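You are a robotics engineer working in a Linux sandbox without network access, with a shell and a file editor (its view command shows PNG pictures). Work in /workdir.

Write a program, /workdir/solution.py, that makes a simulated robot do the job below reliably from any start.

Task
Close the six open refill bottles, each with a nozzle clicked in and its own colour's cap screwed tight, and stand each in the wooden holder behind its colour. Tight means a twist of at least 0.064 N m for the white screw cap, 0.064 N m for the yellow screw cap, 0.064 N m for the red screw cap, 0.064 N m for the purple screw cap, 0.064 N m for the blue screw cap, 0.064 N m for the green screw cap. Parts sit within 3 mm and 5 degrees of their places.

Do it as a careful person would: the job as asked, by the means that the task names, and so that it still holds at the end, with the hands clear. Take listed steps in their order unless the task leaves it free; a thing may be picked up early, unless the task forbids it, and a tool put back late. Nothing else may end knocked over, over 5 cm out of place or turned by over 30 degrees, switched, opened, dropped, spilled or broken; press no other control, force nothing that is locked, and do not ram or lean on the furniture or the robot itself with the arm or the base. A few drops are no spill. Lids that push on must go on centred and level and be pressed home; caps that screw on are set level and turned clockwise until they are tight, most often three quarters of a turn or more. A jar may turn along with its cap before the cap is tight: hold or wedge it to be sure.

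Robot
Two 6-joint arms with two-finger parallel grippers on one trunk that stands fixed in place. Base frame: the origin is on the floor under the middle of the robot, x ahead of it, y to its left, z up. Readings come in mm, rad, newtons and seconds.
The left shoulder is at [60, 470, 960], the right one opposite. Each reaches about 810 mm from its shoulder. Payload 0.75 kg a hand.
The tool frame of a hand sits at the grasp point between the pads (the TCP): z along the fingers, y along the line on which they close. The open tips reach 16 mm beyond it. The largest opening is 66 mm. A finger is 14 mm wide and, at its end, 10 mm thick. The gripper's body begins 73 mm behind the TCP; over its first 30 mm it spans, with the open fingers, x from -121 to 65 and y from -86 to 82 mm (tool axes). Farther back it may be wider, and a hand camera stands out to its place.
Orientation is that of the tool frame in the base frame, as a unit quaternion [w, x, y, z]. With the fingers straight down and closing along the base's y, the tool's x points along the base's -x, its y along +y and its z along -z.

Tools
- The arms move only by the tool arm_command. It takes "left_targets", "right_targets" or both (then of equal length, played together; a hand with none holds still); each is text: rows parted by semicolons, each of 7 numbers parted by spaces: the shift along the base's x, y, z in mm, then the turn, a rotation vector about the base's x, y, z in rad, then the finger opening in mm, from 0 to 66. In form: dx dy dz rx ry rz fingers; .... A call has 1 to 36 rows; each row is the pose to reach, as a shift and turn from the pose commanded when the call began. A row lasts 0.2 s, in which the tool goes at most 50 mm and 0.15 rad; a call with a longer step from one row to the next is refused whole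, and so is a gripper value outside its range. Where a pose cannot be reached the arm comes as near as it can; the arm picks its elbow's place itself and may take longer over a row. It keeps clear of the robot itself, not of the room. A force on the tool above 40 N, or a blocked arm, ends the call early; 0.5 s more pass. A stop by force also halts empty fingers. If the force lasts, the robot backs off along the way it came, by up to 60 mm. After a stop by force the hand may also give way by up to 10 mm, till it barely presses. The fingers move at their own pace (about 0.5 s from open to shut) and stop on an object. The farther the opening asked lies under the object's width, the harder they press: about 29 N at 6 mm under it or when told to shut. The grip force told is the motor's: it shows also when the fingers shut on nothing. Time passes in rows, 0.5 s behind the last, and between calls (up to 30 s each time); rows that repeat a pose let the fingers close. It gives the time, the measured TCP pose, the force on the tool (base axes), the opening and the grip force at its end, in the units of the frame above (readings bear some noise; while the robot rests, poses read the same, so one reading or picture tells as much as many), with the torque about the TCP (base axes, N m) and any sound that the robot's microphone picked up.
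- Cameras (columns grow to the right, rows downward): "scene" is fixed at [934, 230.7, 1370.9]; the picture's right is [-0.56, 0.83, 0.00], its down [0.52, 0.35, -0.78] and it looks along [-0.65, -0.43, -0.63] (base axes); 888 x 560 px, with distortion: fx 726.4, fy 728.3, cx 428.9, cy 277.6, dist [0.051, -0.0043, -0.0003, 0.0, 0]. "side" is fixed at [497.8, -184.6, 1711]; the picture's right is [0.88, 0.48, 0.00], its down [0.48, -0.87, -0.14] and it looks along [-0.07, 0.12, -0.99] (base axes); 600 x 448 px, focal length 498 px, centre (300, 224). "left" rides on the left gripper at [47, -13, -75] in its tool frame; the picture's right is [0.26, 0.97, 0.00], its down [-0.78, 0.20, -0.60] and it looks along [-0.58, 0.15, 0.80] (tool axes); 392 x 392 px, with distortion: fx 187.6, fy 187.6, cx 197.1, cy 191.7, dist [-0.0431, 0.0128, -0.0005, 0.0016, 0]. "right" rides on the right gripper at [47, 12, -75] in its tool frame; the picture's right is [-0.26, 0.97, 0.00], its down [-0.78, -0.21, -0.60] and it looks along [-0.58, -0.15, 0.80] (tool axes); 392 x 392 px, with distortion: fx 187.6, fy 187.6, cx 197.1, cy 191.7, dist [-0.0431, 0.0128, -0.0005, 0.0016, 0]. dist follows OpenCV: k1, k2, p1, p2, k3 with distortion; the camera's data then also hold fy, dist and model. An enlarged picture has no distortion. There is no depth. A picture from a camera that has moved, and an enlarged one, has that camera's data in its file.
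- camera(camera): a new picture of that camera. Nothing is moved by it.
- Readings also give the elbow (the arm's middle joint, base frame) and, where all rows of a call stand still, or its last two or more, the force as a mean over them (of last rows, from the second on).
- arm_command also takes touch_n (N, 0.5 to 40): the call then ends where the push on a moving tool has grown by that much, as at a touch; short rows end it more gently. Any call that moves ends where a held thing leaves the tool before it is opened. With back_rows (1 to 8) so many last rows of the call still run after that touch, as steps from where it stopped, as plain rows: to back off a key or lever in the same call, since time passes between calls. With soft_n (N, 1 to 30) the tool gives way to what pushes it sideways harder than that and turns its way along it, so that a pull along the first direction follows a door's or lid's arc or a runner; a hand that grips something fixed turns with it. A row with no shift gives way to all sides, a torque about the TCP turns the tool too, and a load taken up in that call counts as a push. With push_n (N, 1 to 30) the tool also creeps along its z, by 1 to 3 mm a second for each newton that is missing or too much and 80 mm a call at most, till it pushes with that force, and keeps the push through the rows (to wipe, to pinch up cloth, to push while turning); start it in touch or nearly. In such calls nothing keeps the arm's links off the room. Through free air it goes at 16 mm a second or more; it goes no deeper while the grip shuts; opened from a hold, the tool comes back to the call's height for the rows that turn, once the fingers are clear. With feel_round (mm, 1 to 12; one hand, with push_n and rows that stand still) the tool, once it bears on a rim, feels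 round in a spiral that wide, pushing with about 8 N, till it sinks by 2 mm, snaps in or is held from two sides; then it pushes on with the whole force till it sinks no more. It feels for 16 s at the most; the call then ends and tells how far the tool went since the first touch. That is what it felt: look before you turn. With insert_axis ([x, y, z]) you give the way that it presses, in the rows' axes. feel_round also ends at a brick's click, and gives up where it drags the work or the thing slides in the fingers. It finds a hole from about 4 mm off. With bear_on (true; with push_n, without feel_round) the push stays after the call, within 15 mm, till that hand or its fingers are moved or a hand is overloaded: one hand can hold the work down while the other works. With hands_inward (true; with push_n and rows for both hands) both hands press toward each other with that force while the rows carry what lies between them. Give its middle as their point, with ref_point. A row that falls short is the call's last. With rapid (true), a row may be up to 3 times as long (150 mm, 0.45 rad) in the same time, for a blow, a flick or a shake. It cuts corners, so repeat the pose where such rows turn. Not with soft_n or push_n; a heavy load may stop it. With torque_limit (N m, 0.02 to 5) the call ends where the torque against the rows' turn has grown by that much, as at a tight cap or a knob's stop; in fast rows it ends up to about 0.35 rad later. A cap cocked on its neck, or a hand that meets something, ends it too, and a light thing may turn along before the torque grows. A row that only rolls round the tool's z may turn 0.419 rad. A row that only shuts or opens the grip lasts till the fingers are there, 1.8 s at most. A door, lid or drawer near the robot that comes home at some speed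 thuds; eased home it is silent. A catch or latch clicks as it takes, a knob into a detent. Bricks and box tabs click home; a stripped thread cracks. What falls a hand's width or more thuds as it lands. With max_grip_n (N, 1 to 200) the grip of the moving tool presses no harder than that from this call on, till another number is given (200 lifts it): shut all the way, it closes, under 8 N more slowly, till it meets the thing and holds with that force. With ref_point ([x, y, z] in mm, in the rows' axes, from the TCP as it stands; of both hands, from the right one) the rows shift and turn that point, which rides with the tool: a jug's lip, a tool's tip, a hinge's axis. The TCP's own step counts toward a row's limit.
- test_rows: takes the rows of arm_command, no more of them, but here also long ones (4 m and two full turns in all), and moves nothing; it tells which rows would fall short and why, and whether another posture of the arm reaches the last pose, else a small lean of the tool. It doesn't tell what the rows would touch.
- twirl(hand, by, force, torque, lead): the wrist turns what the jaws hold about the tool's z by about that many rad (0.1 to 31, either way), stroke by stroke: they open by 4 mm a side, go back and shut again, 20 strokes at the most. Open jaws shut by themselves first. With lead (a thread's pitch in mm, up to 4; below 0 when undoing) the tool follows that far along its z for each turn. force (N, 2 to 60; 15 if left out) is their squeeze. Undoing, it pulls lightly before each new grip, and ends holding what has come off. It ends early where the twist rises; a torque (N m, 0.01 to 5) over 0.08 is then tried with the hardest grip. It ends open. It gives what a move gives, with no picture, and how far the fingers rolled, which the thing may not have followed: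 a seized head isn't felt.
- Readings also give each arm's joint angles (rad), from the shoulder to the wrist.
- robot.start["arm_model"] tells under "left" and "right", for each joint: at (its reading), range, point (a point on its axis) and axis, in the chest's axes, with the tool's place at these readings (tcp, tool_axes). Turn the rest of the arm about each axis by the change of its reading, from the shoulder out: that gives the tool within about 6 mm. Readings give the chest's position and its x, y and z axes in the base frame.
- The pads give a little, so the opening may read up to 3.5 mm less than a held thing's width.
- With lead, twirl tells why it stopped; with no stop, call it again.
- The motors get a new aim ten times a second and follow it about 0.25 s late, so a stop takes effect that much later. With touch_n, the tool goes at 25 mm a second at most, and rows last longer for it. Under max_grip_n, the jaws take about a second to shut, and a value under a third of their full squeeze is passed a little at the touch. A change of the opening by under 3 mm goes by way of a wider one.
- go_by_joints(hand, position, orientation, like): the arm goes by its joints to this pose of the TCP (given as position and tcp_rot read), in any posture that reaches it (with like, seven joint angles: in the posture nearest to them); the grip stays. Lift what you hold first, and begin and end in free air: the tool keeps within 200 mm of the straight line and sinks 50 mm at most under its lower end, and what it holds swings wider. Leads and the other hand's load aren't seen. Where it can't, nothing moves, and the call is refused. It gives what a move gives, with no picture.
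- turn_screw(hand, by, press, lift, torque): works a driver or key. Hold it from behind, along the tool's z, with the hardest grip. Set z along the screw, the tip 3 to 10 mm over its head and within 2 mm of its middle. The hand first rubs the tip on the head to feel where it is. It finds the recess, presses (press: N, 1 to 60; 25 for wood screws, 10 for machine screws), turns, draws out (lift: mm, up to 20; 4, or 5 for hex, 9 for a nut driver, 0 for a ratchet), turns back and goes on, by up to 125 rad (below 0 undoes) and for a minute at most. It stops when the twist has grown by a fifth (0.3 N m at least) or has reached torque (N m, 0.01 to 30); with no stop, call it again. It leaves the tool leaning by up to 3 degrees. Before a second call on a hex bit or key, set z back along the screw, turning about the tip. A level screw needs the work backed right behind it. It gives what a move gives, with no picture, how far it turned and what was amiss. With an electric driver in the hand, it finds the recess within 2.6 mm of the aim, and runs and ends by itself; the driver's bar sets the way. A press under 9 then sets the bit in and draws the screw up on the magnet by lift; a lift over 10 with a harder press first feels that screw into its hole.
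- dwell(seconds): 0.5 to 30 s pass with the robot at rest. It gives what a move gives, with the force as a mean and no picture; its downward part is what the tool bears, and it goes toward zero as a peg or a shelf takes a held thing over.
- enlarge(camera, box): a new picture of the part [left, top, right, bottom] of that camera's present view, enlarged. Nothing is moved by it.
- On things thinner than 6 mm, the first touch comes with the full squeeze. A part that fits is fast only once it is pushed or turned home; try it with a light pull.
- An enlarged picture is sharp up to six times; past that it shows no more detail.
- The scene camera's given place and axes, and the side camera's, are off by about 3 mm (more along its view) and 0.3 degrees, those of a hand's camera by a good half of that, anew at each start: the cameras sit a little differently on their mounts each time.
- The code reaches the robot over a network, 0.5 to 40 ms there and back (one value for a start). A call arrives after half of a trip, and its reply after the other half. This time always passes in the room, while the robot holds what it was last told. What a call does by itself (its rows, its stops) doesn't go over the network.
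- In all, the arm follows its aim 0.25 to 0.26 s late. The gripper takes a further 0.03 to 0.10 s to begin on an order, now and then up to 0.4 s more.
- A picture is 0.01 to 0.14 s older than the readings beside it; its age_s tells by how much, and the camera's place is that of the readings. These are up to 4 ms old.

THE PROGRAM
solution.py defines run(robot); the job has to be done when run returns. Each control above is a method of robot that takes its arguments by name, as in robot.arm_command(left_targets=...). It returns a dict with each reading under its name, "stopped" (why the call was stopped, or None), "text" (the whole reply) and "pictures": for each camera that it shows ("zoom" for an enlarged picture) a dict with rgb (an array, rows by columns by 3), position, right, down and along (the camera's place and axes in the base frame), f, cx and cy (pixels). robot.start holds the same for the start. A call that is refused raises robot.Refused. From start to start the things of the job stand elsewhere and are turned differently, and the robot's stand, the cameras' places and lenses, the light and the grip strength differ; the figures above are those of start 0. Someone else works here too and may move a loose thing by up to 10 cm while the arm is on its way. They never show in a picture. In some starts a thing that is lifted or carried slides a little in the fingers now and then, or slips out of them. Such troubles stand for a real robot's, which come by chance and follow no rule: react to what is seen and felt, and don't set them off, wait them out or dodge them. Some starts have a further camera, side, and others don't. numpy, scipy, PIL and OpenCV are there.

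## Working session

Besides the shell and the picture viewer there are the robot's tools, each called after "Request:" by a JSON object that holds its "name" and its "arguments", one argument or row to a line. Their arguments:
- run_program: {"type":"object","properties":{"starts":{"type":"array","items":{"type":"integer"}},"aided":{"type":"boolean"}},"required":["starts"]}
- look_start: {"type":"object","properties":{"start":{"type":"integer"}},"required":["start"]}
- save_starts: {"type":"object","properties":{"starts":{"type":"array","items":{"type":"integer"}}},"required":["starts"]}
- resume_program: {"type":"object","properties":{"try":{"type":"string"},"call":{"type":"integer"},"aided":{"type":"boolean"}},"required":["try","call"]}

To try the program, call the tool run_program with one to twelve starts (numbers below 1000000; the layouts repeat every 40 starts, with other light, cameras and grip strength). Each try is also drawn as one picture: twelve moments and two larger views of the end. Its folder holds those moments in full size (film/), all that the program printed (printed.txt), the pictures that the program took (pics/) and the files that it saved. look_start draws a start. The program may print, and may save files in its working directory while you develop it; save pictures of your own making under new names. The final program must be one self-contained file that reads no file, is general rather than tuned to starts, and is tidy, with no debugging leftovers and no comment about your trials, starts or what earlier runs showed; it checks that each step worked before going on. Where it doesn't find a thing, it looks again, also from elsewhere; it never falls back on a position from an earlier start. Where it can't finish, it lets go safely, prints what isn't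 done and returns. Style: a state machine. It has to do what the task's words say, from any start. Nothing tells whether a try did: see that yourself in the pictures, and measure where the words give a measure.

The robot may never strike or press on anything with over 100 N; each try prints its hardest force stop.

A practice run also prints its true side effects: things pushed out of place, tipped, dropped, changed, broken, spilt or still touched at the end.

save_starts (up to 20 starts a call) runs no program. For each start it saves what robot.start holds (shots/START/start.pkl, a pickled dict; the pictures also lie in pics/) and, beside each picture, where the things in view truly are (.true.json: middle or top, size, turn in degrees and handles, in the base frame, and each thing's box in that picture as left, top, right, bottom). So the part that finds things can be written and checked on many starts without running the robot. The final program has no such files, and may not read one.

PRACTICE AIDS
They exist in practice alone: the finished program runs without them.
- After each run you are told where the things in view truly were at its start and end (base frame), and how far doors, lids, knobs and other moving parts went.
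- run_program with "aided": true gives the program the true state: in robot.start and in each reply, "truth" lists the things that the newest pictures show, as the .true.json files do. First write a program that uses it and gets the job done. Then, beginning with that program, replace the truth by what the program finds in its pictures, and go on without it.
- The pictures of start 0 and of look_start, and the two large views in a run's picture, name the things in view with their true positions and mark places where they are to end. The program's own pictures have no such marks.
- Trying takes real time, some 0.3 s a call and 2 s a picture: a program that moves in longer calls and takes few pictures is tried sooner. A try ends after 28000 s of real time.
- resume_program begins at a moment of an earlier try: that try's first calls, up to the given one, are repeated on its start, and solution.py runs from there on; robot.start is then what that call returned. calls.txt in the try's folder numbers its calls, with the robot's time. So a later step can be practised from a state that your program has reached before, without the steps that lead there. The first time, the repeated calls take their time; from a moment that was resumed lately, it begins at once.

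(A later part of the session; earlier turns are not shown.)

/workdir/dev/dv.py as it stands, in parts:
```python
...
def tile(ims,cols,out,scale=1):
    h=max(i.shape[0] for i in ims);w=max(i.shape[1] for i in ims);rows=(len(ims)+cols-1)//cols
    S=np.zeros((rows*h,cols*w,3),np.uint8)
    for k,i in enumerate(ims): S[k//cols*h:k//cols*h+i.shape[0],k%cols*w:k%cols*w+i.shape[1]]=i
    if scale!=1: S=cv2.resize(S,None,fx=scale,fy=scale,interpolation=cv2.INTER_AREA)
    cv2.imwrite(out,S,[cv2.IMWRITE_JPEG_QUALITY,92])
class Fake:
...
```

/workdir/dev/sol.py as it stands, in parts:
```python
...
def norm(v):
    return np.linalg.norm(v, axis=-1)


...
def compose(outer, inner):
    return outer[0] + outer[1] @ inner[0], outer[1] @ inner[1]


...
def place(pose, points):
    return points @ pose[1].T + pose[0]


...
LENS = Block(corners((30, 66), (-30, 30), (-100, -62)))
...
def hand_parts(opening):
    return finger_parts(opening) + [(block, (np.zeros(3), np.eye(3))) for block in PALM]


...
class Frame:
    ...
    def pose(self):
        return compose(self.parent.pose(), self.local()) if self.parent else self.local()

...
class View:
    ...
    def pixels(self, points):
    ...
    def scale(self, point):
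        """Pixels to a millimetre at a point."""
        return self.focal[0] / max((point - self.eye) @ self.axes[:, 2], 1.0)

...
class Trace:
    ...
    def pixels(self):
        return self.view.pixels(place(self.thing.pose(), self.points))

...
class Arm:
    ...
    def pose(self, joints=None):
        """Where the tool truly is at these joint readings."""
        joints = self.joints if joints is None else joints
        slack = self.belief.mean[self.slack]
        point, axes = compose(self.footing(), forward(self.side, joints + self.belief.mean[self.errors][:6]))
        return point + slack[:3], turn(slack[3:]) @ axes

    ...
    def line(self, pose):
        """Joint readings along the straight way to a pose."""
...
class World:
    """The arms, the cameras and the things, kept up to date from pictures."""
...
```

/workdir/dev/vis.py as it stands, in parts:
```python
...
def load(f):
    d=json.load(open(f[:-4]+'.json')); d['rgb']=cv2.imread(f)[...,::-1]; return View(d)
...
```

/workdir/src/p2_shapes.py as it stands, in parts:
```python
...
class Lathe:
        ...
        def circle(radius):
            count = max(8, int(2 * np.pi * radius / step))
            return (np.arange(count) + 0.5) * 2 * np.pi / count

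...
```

```bash
cd /workdir; cat solution.py; cat dev/sheet.py dev/unproj.py; ls shots/0 shots/0/pics; cat shots/0/pics/*scene.true.json | head -c 2500; ls view | head -50
```

```text
import sys; sys.path.insert(0,'/workdir/dev')
from dv import *
@harness
def run(robot):
    W=restore(robot,'017_start0','stroke1'); A=W.arms['right']
    C=[t for t in W.things if t.parent][0]; B=find(W,'bottle','blue'); c=np.array([503,-229,750.])
    hybrid(A,C,c,0,0,gain=0); A.grip(50); A.heading*=0
    W.things.remove(C); B.shape=CLOSED_BOTTLE; B.restart((c,np.eye(3)),spread([2,2,0],0))
    R=upright(0.5,0,-2.7); at=lambda z:(B.pose()[0]+Z*(CAP_SEAT+z),R)
    A.glide(shifted(A.pose(),Z*45)); A.follow([A.solve(at(65))]); snap(W,'right'); snap(W,'right',B,55,name='a')
    A.glide(at(28)); A.settle(at(20),0.5); snap(W,'right',B,55,name='b');snap(W,'scene',B,55,name='c'); A.settle(at(20),0.5); show(A,'pre',at(20))
    checkpoint(robot,W,'regrip')
    A.grip(0); show(A,'shut',at(20))
    def rep(): 
        A.read(robot.dwell(seconds=1.0)); W.picture('scene',c+Z*55,55); b=tru(robot,'blue refill'); k=tru(robot,'blue screw')
        print('q5 %.2f'%A.joints[5],'lag5 %.0f'%((A.command-A.joints)[5]*1000),gap(A.pose(),at(20))[:3].round(1),'f',A.force,'mz',robot.calls[-3][2]['right_moment'][2],A.moment[2],b[0][:2],b[1:],k and (k[1]-b[1])%360,A.stopped or '',extra(robot.last) or '')
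    def push(F,roll):
        J=jacobian('right',A.joints); d=COMP*(J[:3].T@(Z*-(F-A.force[2])))/1000; d[5]=roll; A.send(A.divide(A.command,A.command+d,3,0.1))
    rep()
    for F in (3,10,18,25,32):
        push(F,0);push(F,0)
        for i in range(3): push(F,0.33); rep()
    push(0,0);rep()
    checkpoint(robot,W,'end')
import cv2,numpy as np,sys
def sheet(files,cols,scale,out):
    ims=[]
    for f in files:
        im=cv2.imread(f)
        if im is None: continue
        im=cv2.resize(im,None,fx=scale,fy=scale,interpolation=cv2.INTER_AREA if scale<1 else cv2.INTER_CUBIC)
        cv2.putText(im,f[-34:],(4,14),0,0.45,(0,255,255),1)
        ims.append(im)
    h=max(i.shape[0] for i in ims);w=max(i.shape[1] for i in ims)
    rows=(len(ims)+cols-1)//cols
    S=np.zeros((rows*h,cols*w,3),np.uint8)
    for k,i in enumerate(ims):
        S[k//cols*h:k//cols*h+i.shape[0],k%cols*w:k%cols*w+i.shape[1]]=i
    cv2.imwrite(out,S)
if __name__=='__main__':
    sheet(sys.argv[4:],int(sys.argv[2]),float(sys.argv[3]),sys.argv[1])
from dv import *
def rectify(view,thing,z0,z1,r=16,s=14):
    p,R=thing.pose(); a=R[:,2]; u=unit(np.cross(a,view.eye-p))
    rr,zz=np.meshgrid(np.arange(-r,r,1/s),np.arange(z1,z0,-1/s))
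    im=view.sample(view.pixels(p+rr[...,None]*u+zz[...,None]*a),view.rgb)[...,::-1].copy()
    for x in range(-r,r+1): cv2.line(im,(int((x+r)*s),0),(int((x+r)*s),6 if x%5 else 16),(255,0,0))
    for z in range(z0,z1): 
        cv2.line(im,(0,int((z1-z)*s)),(6 if z%5 else 16,int((z1-z)*s)),(255,0,0))
        if z%5==0: cv2.putText(im,str(z),(18,int((z1-z)*s)+4),0,0.4,(255,0,0))
    for t in [Trace(view,thing,[])]:
        P=place(thing.pose(),t.points); d=P-view.eye; n=np.cross(u,a); Q=view.eye+d*(((p-view.eye)@n)/(d@n))[:,None]-p
        for q in Q: cv2.circle(im,(int((q@u+r)*s),int((z1-q@a)*s)),1,(255,0,255),-1)
    return im
if __name__=='__main__':
    class R: pass
    C=pickle.load(open('../runs/011_start0/log.pkl','rb')); W=restore(R(),'011_start0','above')
    pic=[c for c in C if c[0]=='enlarge' and c[1]['camera']=='scene'][1][2]['pictures']['zoom']; v=View(pic,W.cameras['scene'])
    N=[t for t in W.things if t.parent][0]; B=find(W,'bottle','red')
    ims=[rectify(v,B,35,95)]
    C=pickle.load(open('../runs/009_start0/log.pkl','rb')); W=restore(R(),'009_start0','held')
    pic=[c for c in C if c[0]=='enlarge' and c[1]['camera']=='scene'][-1][2]['pictures']['zoom']; v=View(pic,W.cameras['scene'])
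    N=[t for t in W.things if t.parent][0]; ims.append(rectify(v,N,-10,25,12,22))
    W=restore(R(),'009_start0','pregrasp');pic=[c for c in C if c[0]=='enlarge' and c[1]['camera']=='scene'][0][2]['pictures']['zoom']; v=View(pic,W.cameras['scene'])
    ims.append(rectify(v,find(W,'nozzle',near=[553,-308]),-2,36,12,22))
    tile(ims,3,'../view/a.jpg')
shots/0:
pics
start.pkl

shots/0/pics:
000_left.json
000_left.png
000_left.true.json
000_right.json
000_right.png
000_right.true.json
000_scene.json
000_scene.png
000_scene.true.json
000_side.json
000_side.png
000_side.true.json
{"time_s": 0.0, "things": [{"name": "wooden bottle holder", "centre": [582.0, -60.0, 762.0], "size": [276.0, 54.0, 24.0], "yaw": -92.0, "tilt": 0, "foot_top_z": [750.0, 774.0], "box": [267, 382, 520, 568]}, {"name": "white refill bottle", "centre": [497.0, -163.0, 785.0], "size": [28.0, 28.0, 70.0], "yaw": -93.0, "tilt": 0, "foot_top_z": [750.0, 820.0], "box": [344, 331, 371, 387]}, {"name": "yellow refill bottle", "centre": [502.0, 71.0, 785.0], "size": [28.0, 28.0, 70.0], "yaw": -84.0, "tilt": 0, "foot_top_z": [750.0, 820.0], "box": [525, 427, 558, 489]}, {"name": "red refill bottle", "centre": [476.0, -318.0, 785.0], "size": [28.0, 28.0, 70.0], "yaw": 101.0, "tilt": 0, "foot_top_z": [750.0, 820.0], "box": [255, 273, 283, 326]}, {"name": "purple refill bottle", "centre": [496.0, -60.0, 785.0], "size": [28.0, 28.0, 70.0], "yaw": -61.0, "tilt": 0, "foot_top_z": [750.0, 820.0], "box": [421, 368, 448, 427]}, {"name": "blue refill bottle", "centre": [498.0, -242.0, 785.0], "size": [28.0, 28.0, 70.0], "yaw": -79.0, "tilt": 0, "foot_top_z": [750.0, 820.0], "box": [290, 305, 319, 360]}, {"name": "green refill bottle", "centre": [513.0, -115.0, 785.0], "size": [28.0, 28.0, 70.0], "yaw": -66.0, "tilt": 0, "foot_top_z":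 [750.0, 820.0], "box": [369, 356, 397, 414]}, {"name": "dropper nozzle", "centre": [553.0, -274.0, 770.0], "size": [15.0, 15.0, 31.0], "yaw": -90.0, "tilt": 0, "foot_top_z": [755.0, 786.0], "box": [246, 347, 259, 367]}, {"name": "white screw cap", "centre": [409.0, -42.0, 770.0], "size": [25.0, 25.0, 40.0], "yaw": -102.0, "tilt": 0, "foot_top_z": [750.0, 790.0], "box": [477, 348, 500, 384]}, {"name": "dropper nozzle", "centre": [553.0, -308.0, 770.0], "size": [15.0, 15.0, 31.0], "yaw": -90.0, "tilt": 0, "foot_top_z": [755.0, 786.0], "box": [226, 336, 239, 355]}, {"name": "yellow screw cap", "centre": [451.0, -249.0, 770.0], "size": [25.0, 25.0, 40.0], "yaw": -81.0, "tilt": 0, "foot_top_z": [750.0, 790.0], "box": [315, 302, 338, 336]}, {"name": "dropper nozzle", "centre": [553.0, -342.0, 770.0], "size": [15.0, 15.0, 31.0], "yaw": -90.0, "tilt": 0, "foot_top_z": [755.0, 786.0], "box": [205, 325, 218, 344]}, {"name": "red screw cap", "centre": [497.0, 5.0, 770.0], "size": [25.0, 25.0, 40.0], "yaw": -166.0, "tilt": 0, "foot_top_z": [750.0, 790.0], "box": [472, 417, 498, 455]}, {"name": "dropper nozzle", "centre": [587.0, -274.0, 770.0], "size": [15.0, 15.0, 31.0], "yaw": -90.0, "tilt": 0, "foot_top_z": [755.0, 786.0], "box": [225, 365, 238, 385]}, {"nam008_start0.pnp
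008_start2.pnp
008_start27.pnp
a.jpg
b.jpg
s1.jpg
s2.jpg
s3.jpg
s4.jpg
```

View /workdir/start0/pics/000_scene.png

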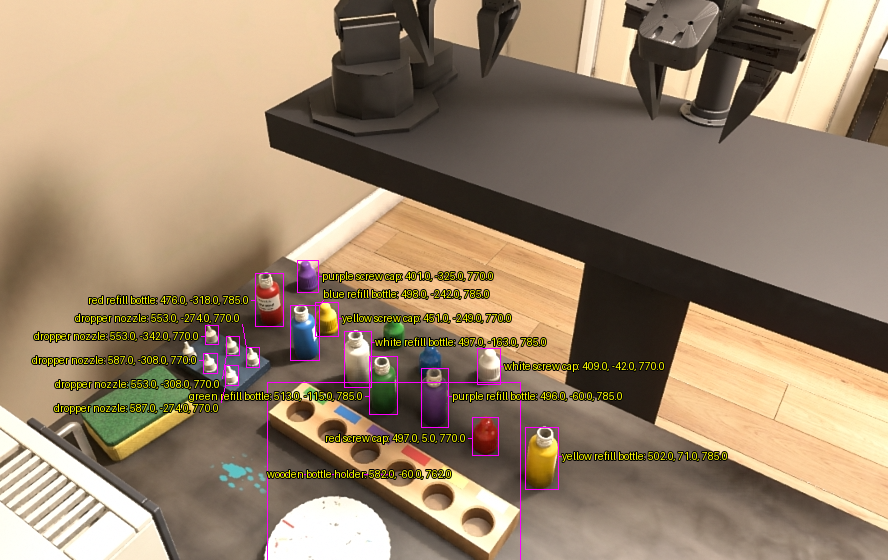

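View /workdir/start0/pics/000_side.png

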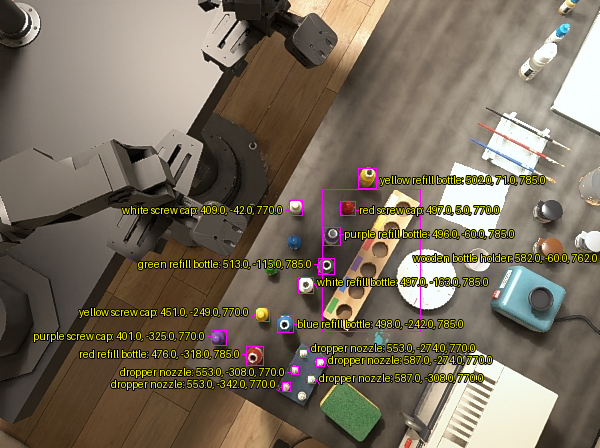

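```bash
cd /workdir; python3 dev/sheet.py view/s1.jpg 4 0.55 $(for i in $(seq 0 19); do echo shots/$i/pics/000_scene.png; done); python3 dev/sheet.py view/s2.jpg 4 0.55 $(for i in $(seq 20 39); do echo shots/$i/pics/000_scene.png; done)
```

```text
(no output)
```

View /workdir/view/s1.jpg

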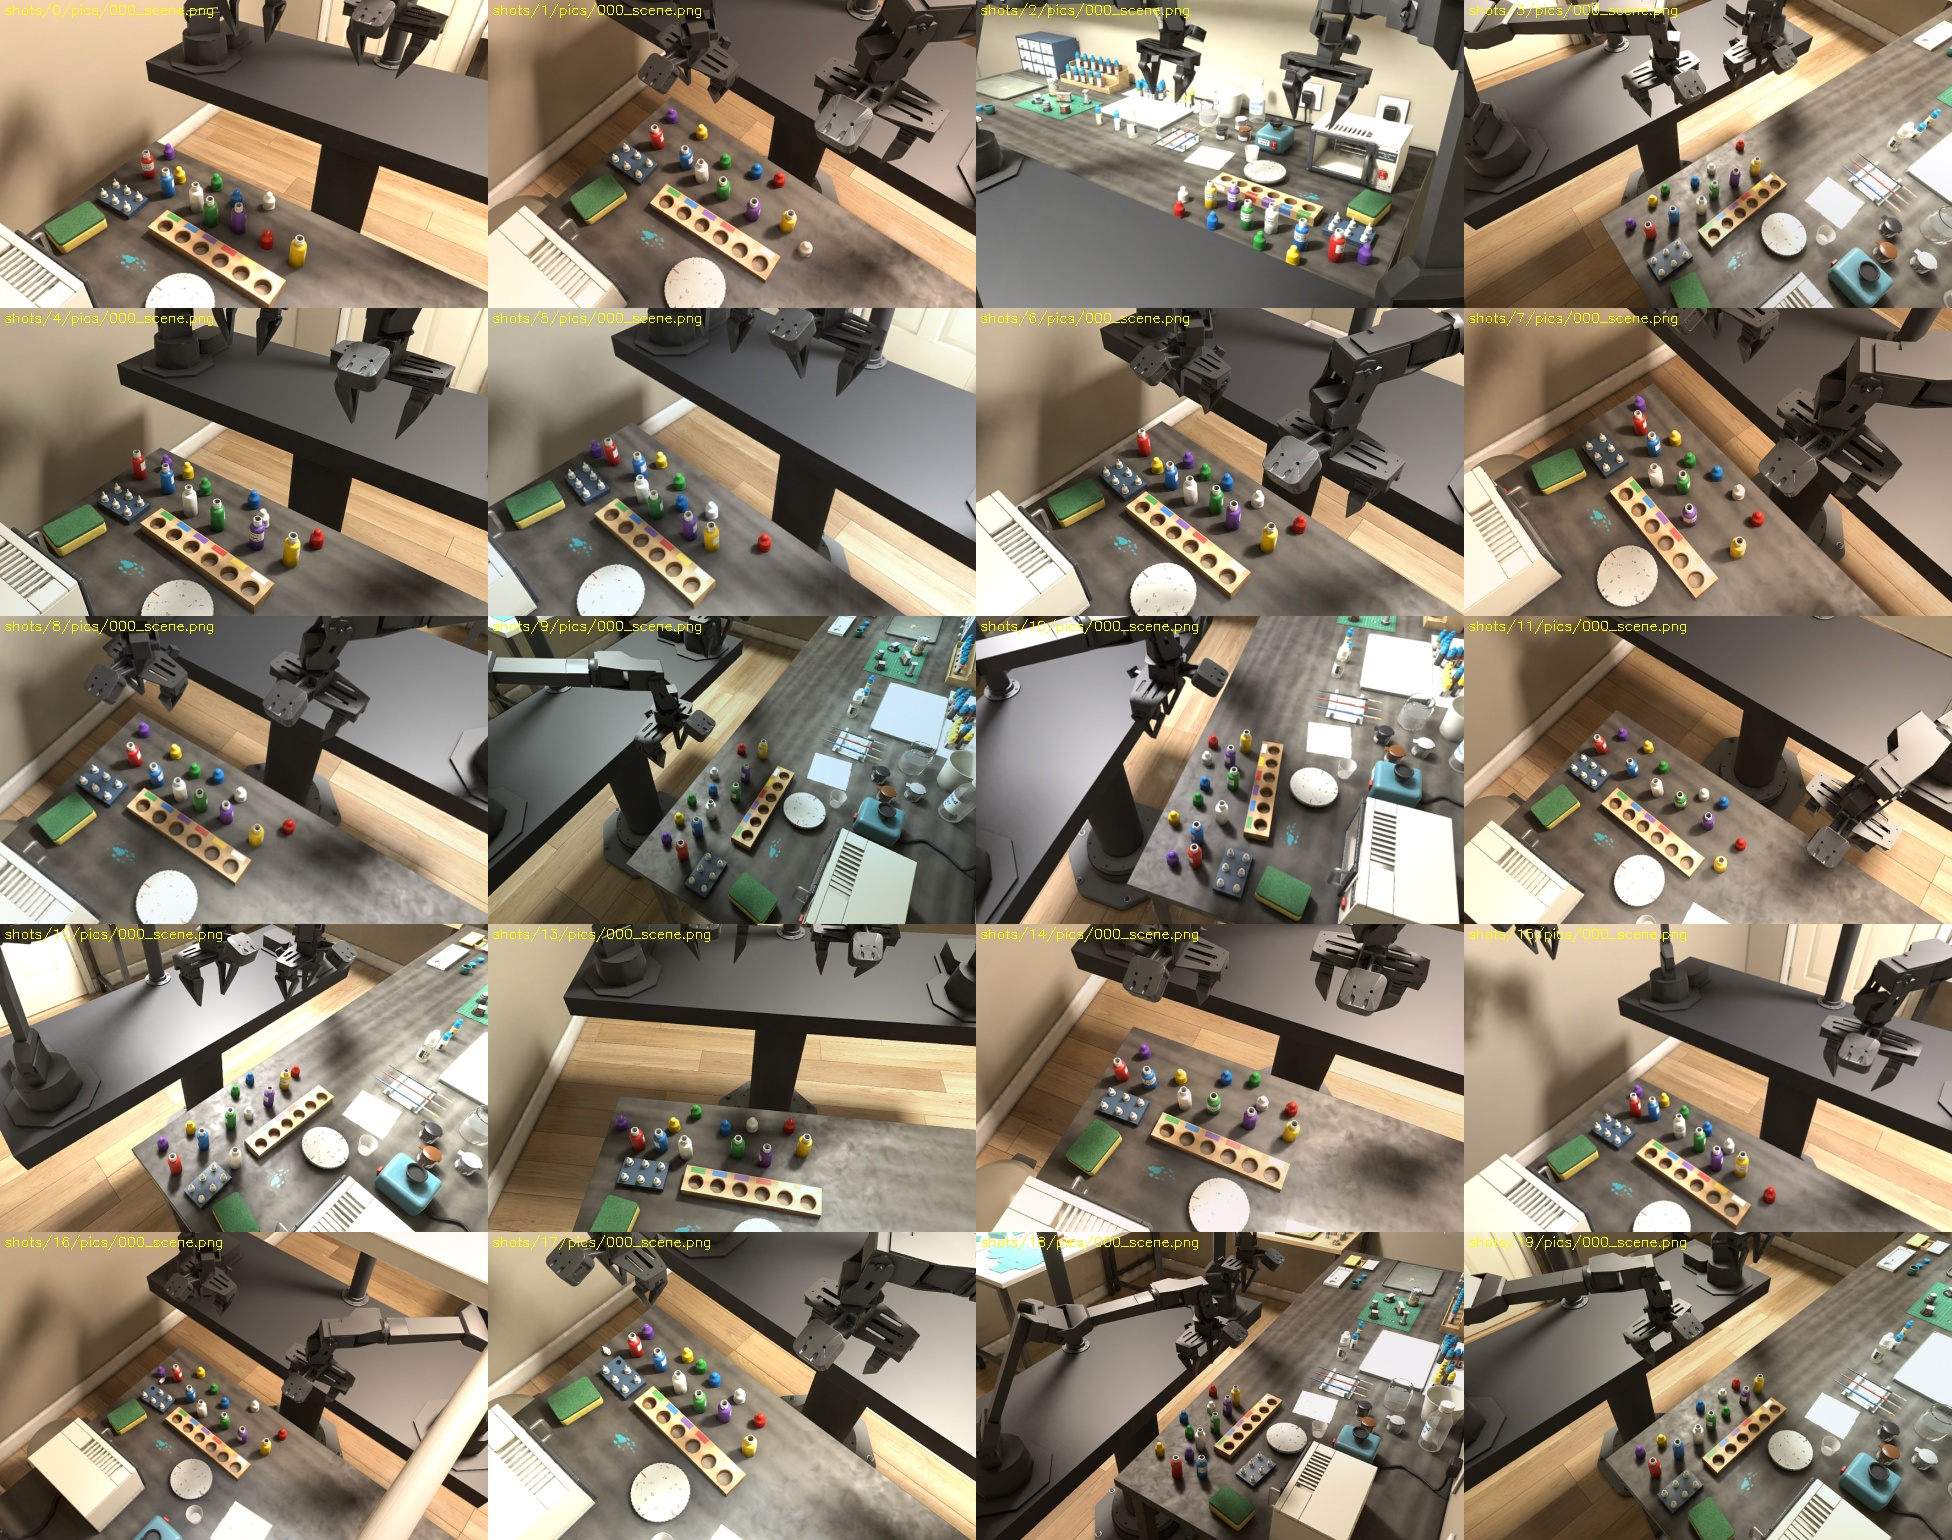

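View /workdir/view/s2.jpg

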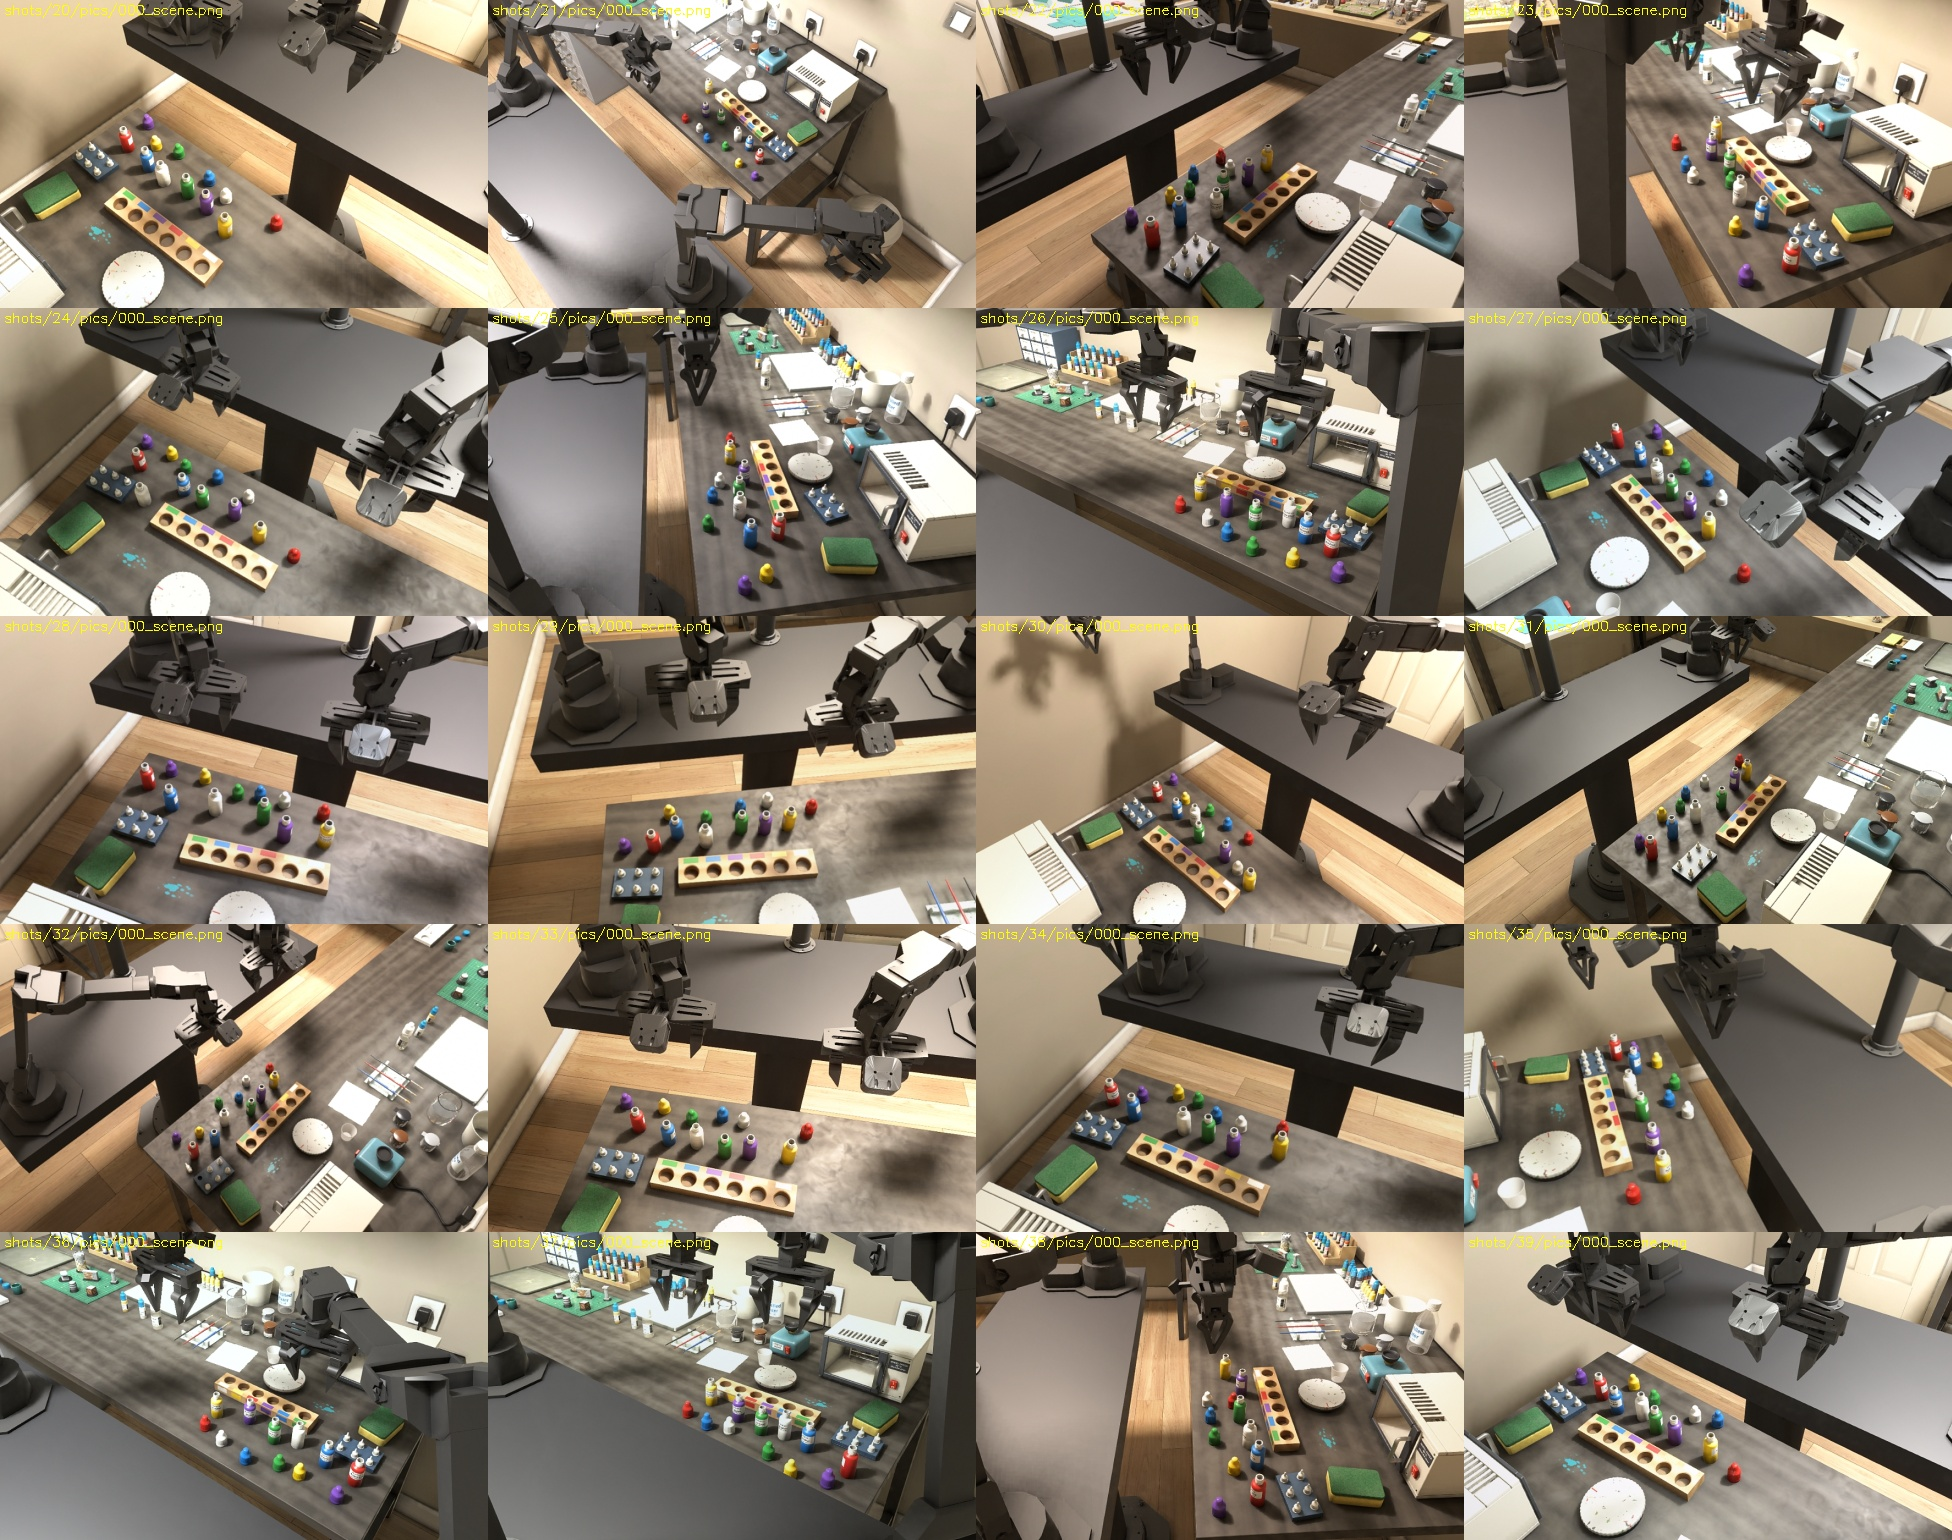

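```bash
cd /workdir/dev; cat > plate.py <<'E'
from dv import *
def ld(n): return pickle.load(open(f'/workdir/shots/{n}/start.pkl','rb'))
ims=[]
for n,cam in ((0,'scene'),(13,'scene'),(29,'scene'),(31,'scene'),(38,'scene'),(0,'side')):
    s=ld(n); W=World(Fake(s)); v=W.lenses[cam]; im=v.rgb[...,::-1].copy()
    for x in (180,210,240):
        for z,c in ((912,(255,0,255)),):
            P=np.c_[np.full(60,x),np.linspace(-600,600,60),np.full(60,z)]
            for u in v.pixels(P): cv2.circle(im,tuple(np.round(u).astype(int).tolist()),1,c,-1)
    ims.append(im)
tile(ims,2,'../view/a.jpg')
print({k:v for k,v in s['arm_model']['right'].items()} if isinstance(s['arm_model']['right'],dict) else s['arm_model']['right'])
for n in range(40):
    s=ld(n); print(n,np.round(s['left_position']),np.round(s['right_position']),np.round(s['right_joint angles'],1),end=' | ' if n%2==0 else '\n')
E
python3 plate.py
```

```text
{'at': [0.8765, 0.10926, 0.0, 1.40324, -0.0014, 1.64305, 0.87284], 'range': [[-3.05433, 3.05433], [-1.81514, 1.22173], [0.0, 0.0], [0.03491, 3.10669], [-3.05433, 3.05433], [-1.8326, 2.19911], [-3.05433, 3.05433]], 'point': [[60.0, -470.0, -48.0], [60.0, -470.0, 0.0], [60.0, -470.0, 0.0], [118.8, -399.4, 291.7], [246.5, -245.9, 303.4], [310.4, -169.2, 309.2], [309.6, -170.4, 204.5]], 'axis': [[0.0, 0.0, 1.0], [-0.7685, 0.6398, 0.0], [0.0, 0.0, 0.0], [-0.7685, 0.6398, 0.0], [0.6387, 0.7672, 0.0583], [-0.7685, 0.6399, -0.0014], [-0.0079, -0.0116, -0.9999]], 'slides': [False, False, False, False, False, False, False], 'tcp': [308.9, -171.5, 109.5], 'tool_axes': [[-1.0, -0.0028, 0.0071], [-0.0029, 0.9999, -0.0116], [-0.0071, -0.0116, -0.9999]]}
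0 [ 277.   80. 1051.] [ 309. -172. 1070.] [ 0.9  0.1  0.   1.4 -0.   1.6  0.9] | 1 [ 354.  223. 1077.] [344. -75. 964.] [0.9 0.5 0.  1.2 0.  1.5 0.9]
2 [ 335.  109. 1020.] [ 349. -230. 1033.] [0.7 0.1 0.  1.6 0.  1.5 0.7] | 3 [331. 122. 992.] [ 331. -122. 1051.] [0.9 0.3 0.  1.2 0.  1.7 0.9]
4 [ 360.  211. 1030.] [ 274.  -88. 1056.] [1.1 0.3 0.  1.2 0.  1.7 1.1] | 5 [ 264.  119. 1070.] [ 274.  -90. 1067.] [1.1 0.3 0.  1.2 0.  1.7 1.1]
6 [ 414.  263. 1002.] [349. -45. 964.] [1.  0.6 0.  1.  0.  1.6 1. ] | 7 [ 322.  145. 1047.] [ 270. -103. 1061.] [1.1 0.2 0.  1.3 0.  1.7 1. ]
8 [ 324.  141. 1012.] [ 391. -142.  965.] [0.8 0.4 0.  1.3 0.  1.4 0.8] | 9 [ 316.  157. 1058.] [ 388. -152.  965.] [0.8 0.4 0.  1.4 0.  1.4 0.8]
10 [ 324.  140. 1055.] [ 330. -125. 1014.] [0.9 0.3 0.  1.3 0.  1.5 0.9] | 11 [ 441.  330. 1008.] [ 359. -676. 1038.] [-0.6  0.   0.   1.6  0.   1.5 -0.6]
12 [ 341.   91. 1027.] [ 262. -122. 1076.] [1.  0.2 0.  1.3 0.  1.7 1. ] | 13 [ 280.   70. 1044.] [ 307. -175. 1086.] [0.9 0.1 0.  1.4 0.  1.7 0.9]
14 [ 285.   45. 1053.] [ 358. -214. 1043.] [0.7 0.1 0.  1.5 0.  1.6 0.7] | 15 [ 363.  207. 1021.] [ 331. -710. 1018.] [-0.7  0.   0.   1.7  0.   1.5 -0.7]
16 [ 315.  158. 1028.] [ 312. -165. 1086.] [0.9 0.1 0.  1.3 0.  1.7 0.9] | 17 [ 286.   33. 1036.] [ 410. -299. 1025.] [0.5 0.1 0.  1.5 0.  1.5 0.4]
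18 [ 299.  190. 1083.] [ 346.  -66. 1014.] [1.  0.5 0.  1.  0.  1.7 1. ] | 19 [ 325.  263. 1092.] [ 349.  -50. 1004.] [1.  0.6 0.  0.9 0.  1.7 1. ]
20 [ 277.   83. 1083.] [ 322. -143. 1063.] [0.9 0.2 0.  1.3 0.  1.7 0.9] | 21 [ 345.   72. 1002.] [ 300. -744. 1065.] [-0.8  0.   0.   1.5 -0.   1.6 -0.8]
22 [ 285.   43. 1056.] [ 356. -218. 1033.] [0.7 0.1 0.  1.5 0.  1.5 0.7] | 23 [392. 142. 965.] [ 389. -240. 1022.] [0.6 0.2 0.  1.5 0.  1.5 0.6]
24 [ 401.  290. 1016.] [345. -67. 964.] [ 1.   0.5  0.   1.2 -0.   1.5  1. ] | 25 [ 341.   88. 1030.] [ 300. -186. 1089.] [0.9 0.1 0.  1.4 0.  1.7 0.9]
26 [346.  67. 990.] [ 367. -198. 1013.] [0.7 0.2 0.  1.5 0.  1.5 0.7] | 27 [ 404.  406. 1052.] [ 282.  -60. 1054.] [1.1 0.4 0.  1.  0.  1.7 1.1]
28 [344.  74. 964.] [ 369. -195.  986.] [ 0.7  0.2  0.   1.5 -0.   1.4  0.7] | 29 [350.  34. 964.] [ 349. -228. 1071.] [0.7 0.1 0.  1.4 0.  1.6 0.7]
30 [ 348.  232. 1090.] [ 368. -662. 1045.] [-0.6  0.   0.   1.6  0.   1.6 -0.6] | 31 [ 358.  214. 1045.] [ 354. -680.  977.] [-0.6  0.1  0.   1.8 -0.   1.3 -0.6]
32 [ 327.  133. 1060.] [ 336. -105. 1004.] [0.9 0.4 0.  1.3 0.  1.5 0.9] | 33 [399. 120. 964.] [ 405. -211.  994.] [ 0.6  0.3  0.   1.4 -0.   1.5  0.6]
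34 [346.  64. 989.] [ 396. -305. 1082.] [ 0.5  0.1  0.   1.4 -0.   1.7  0.5] | 35 [ 267.  111. 1072.] [ 406. -222. 1007.] [0.6 0.2 0.  1.4 0.  1.5 0.6]
36 [ 311.  169. 1060.] [ 401. -108.  963.] [0.8 0.5 0.  1.1 0.  1.5 0.8] | 37 [327. 133. 997.] [ 330. -124. 1038.] [0.9 0.3 0.  1.3 0.  1.6 0.9]
38 [ 339.   96. 1047.] [ 356. -217. 1049.] [0.7 0.1 0.  1.5 0.  1.6 0.7] | 39 [ 328.  131. 1030.] [ 373. -186.  999.] [0.7 0.2 0.  1.5 0.  1.5 0.7]
```

View /workdir/view/a.jpg

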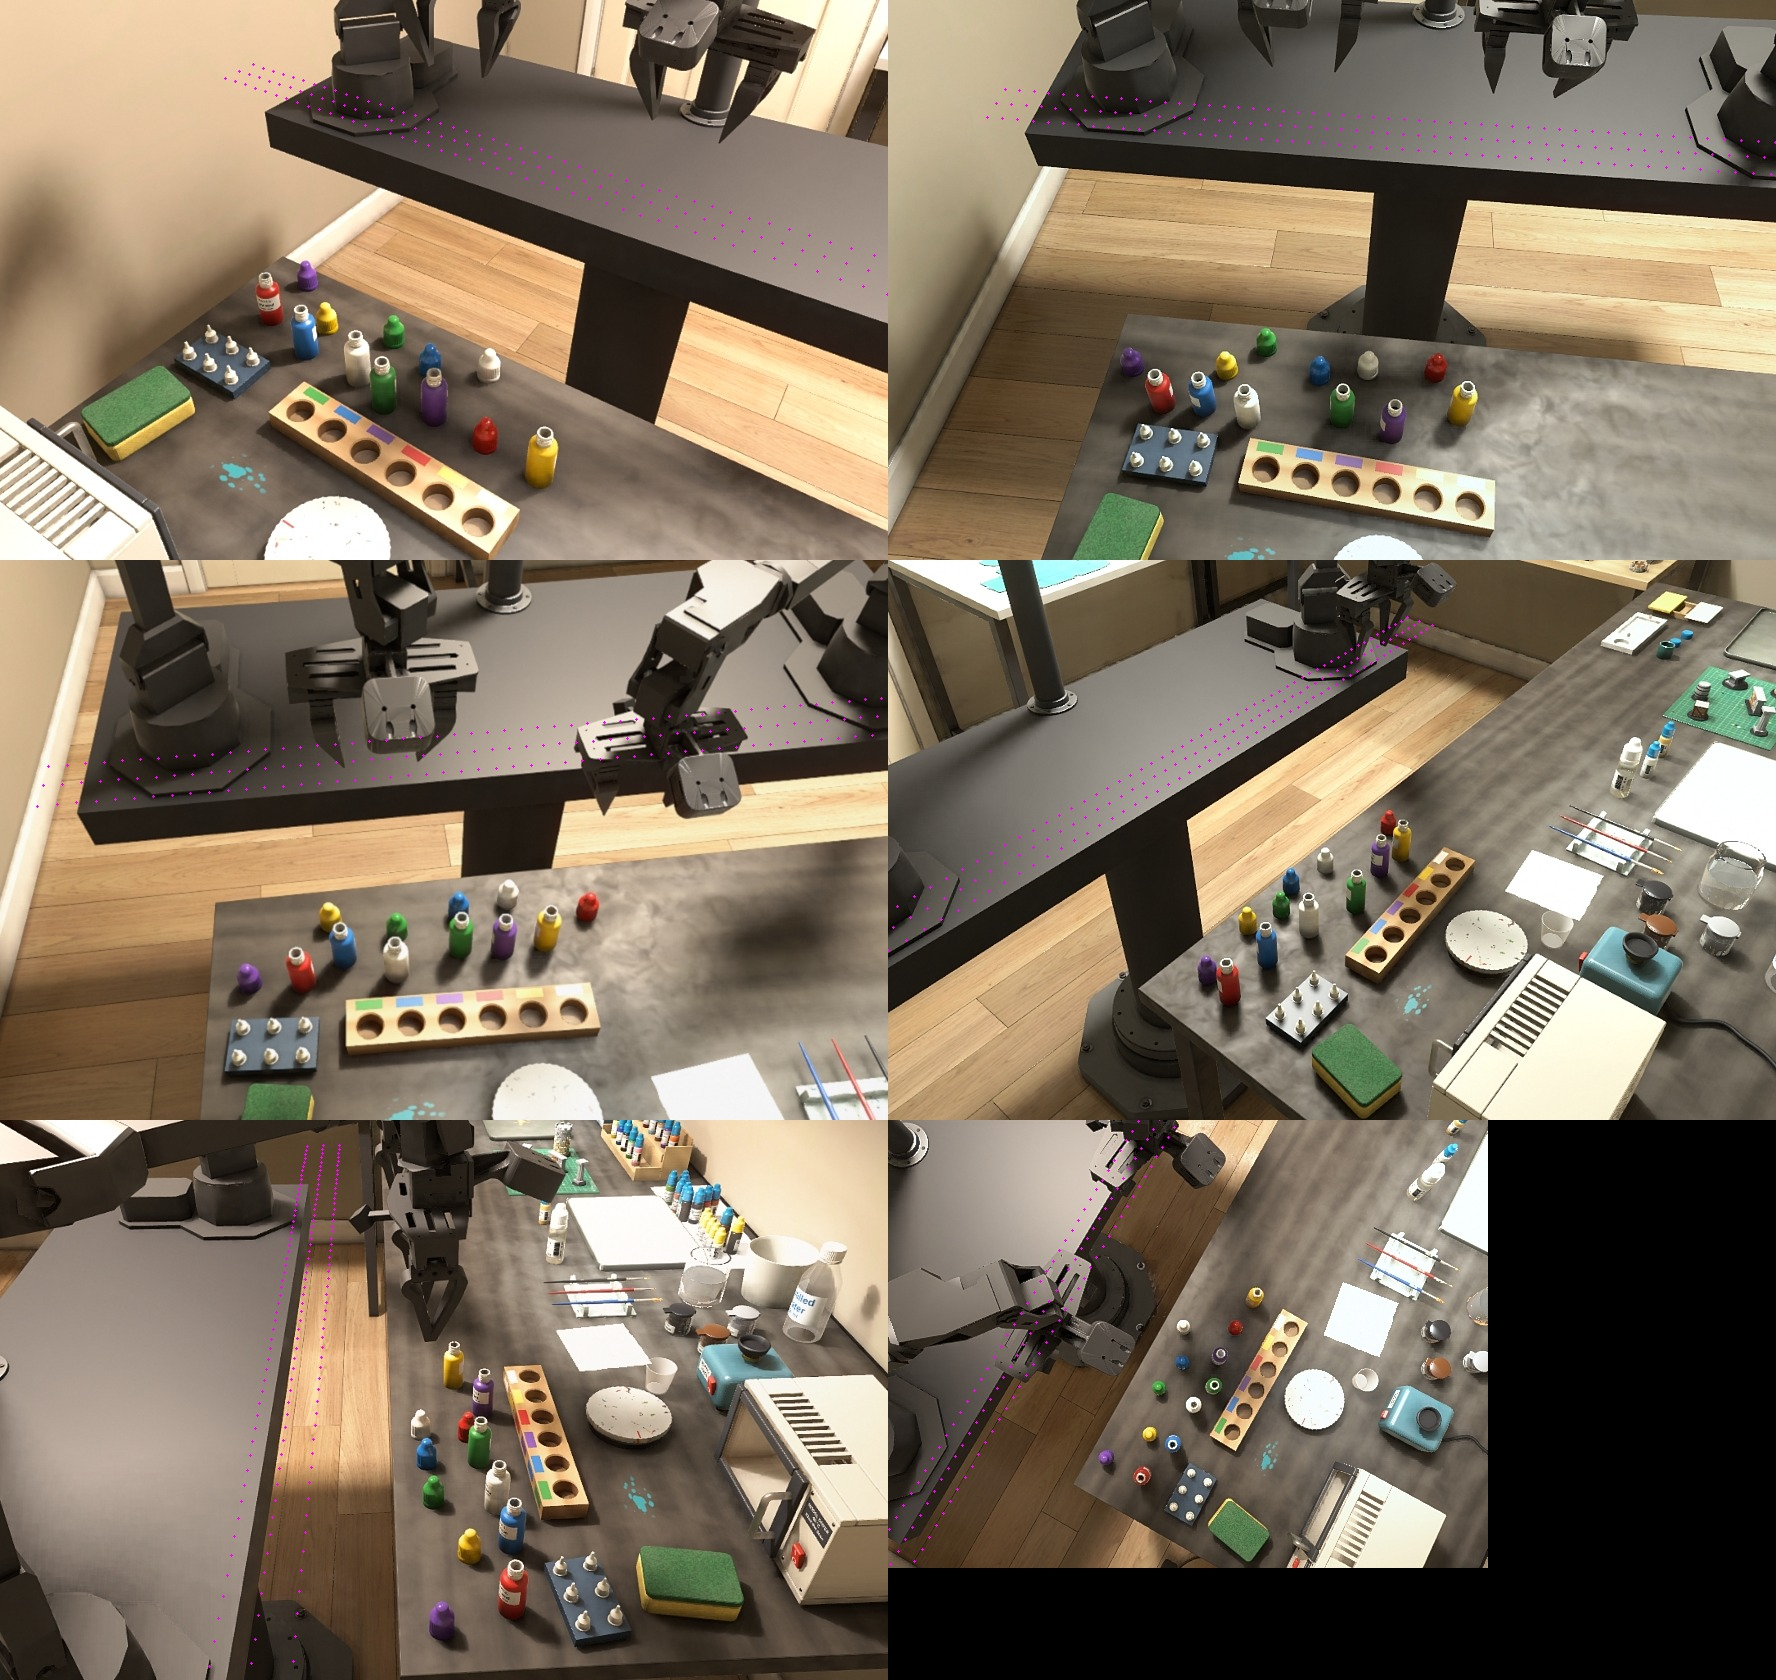

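```bash
cd /workdir/dev; cat > plate.py <<'E'
from dv import *
from scipy.optimize import least_squares
def ld(n): return pickle.load(open(f'/workdir/shots/{n}/start.pkl','rb'))
V={n:World(Fake(ld(n))).lenses['scene'] for n in (0,13,29,31,38)}
for obs in ({0:(265,113),13:(137,133),29:(78,254)},{0:(270,147),13:(150,166),29:(95,283)},{31:(1406-888,650-560),38:(308,1186-1120)}):
    r=least_squares(lambda p:np.concatenate([V[n].pixels(p)-u for n,u in obs.items()]),[200,0,850]); print(r.x,r.fun)
ims=[]
def wire(im,v,pose,block,s,c):
    H=ConvexHull(block.points); P=(v.pixels(place(pose,block.points))+0.5)*s
    for k,(sx,nb) in enumerate(zip(H.simplices,H.neighbors)):
        for j in range(3):
            if norm(H.equations[k]-H.equations[nb[j]])>1e-3:
                a,b=np.delete(sx,j); cv2.line(im,tuple(P[a].round().astype(int).tolist()),tuple(P[b].round().astype(int).tolist()),c,1,cv2.LINE_AA)
for n,side in ((38,'left'),(29,'left'),(26,'right'),(2,'right'),(25,'left'),(37,'right')):
    W=World(Fake(ld(n))); v=W.lenses['scene']; A=W.arms[side]; s=3.0/v.scale(A.pose()[0])*0.8
    im=cv2.resize(np.uint8(255*(v.rgb[...,::-1]/255.)**0.6),None,fx=s,fy=s,interpolation=cv2.INTER_CUBIC)
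    for b,at in hand_parts(66): wire(im,v,compose(A.pose(),at),b,s,(255,0,255))
    wire(im,v,A.pose(),LENS,s,(0,255,0))
    c=(v.pixels(place(A.pose(),np.array([-20,0,-90.])))*s).astype(int)+400; im=cv2.copyMakeBorder(im,400,400,400,400,0)
    ims.append(im[c[1]-320:c[1]+320,c[0]-320:c[0]+320])
tile(ims,3,'../view/a.jpg')
E
python3 plate.py
```

```text
[ 179.13 -596.5   830.93] [-1.78  0.26  1.56  2.19 -0.67 -2.46]
[ 177.31 -597.79  768.07] [-1.06  0.26  1.46  0.41 -0.71 -0.73]
[171.54 620.78 828.55] [ 0.02  1.21 -0.36 -1.04]
```

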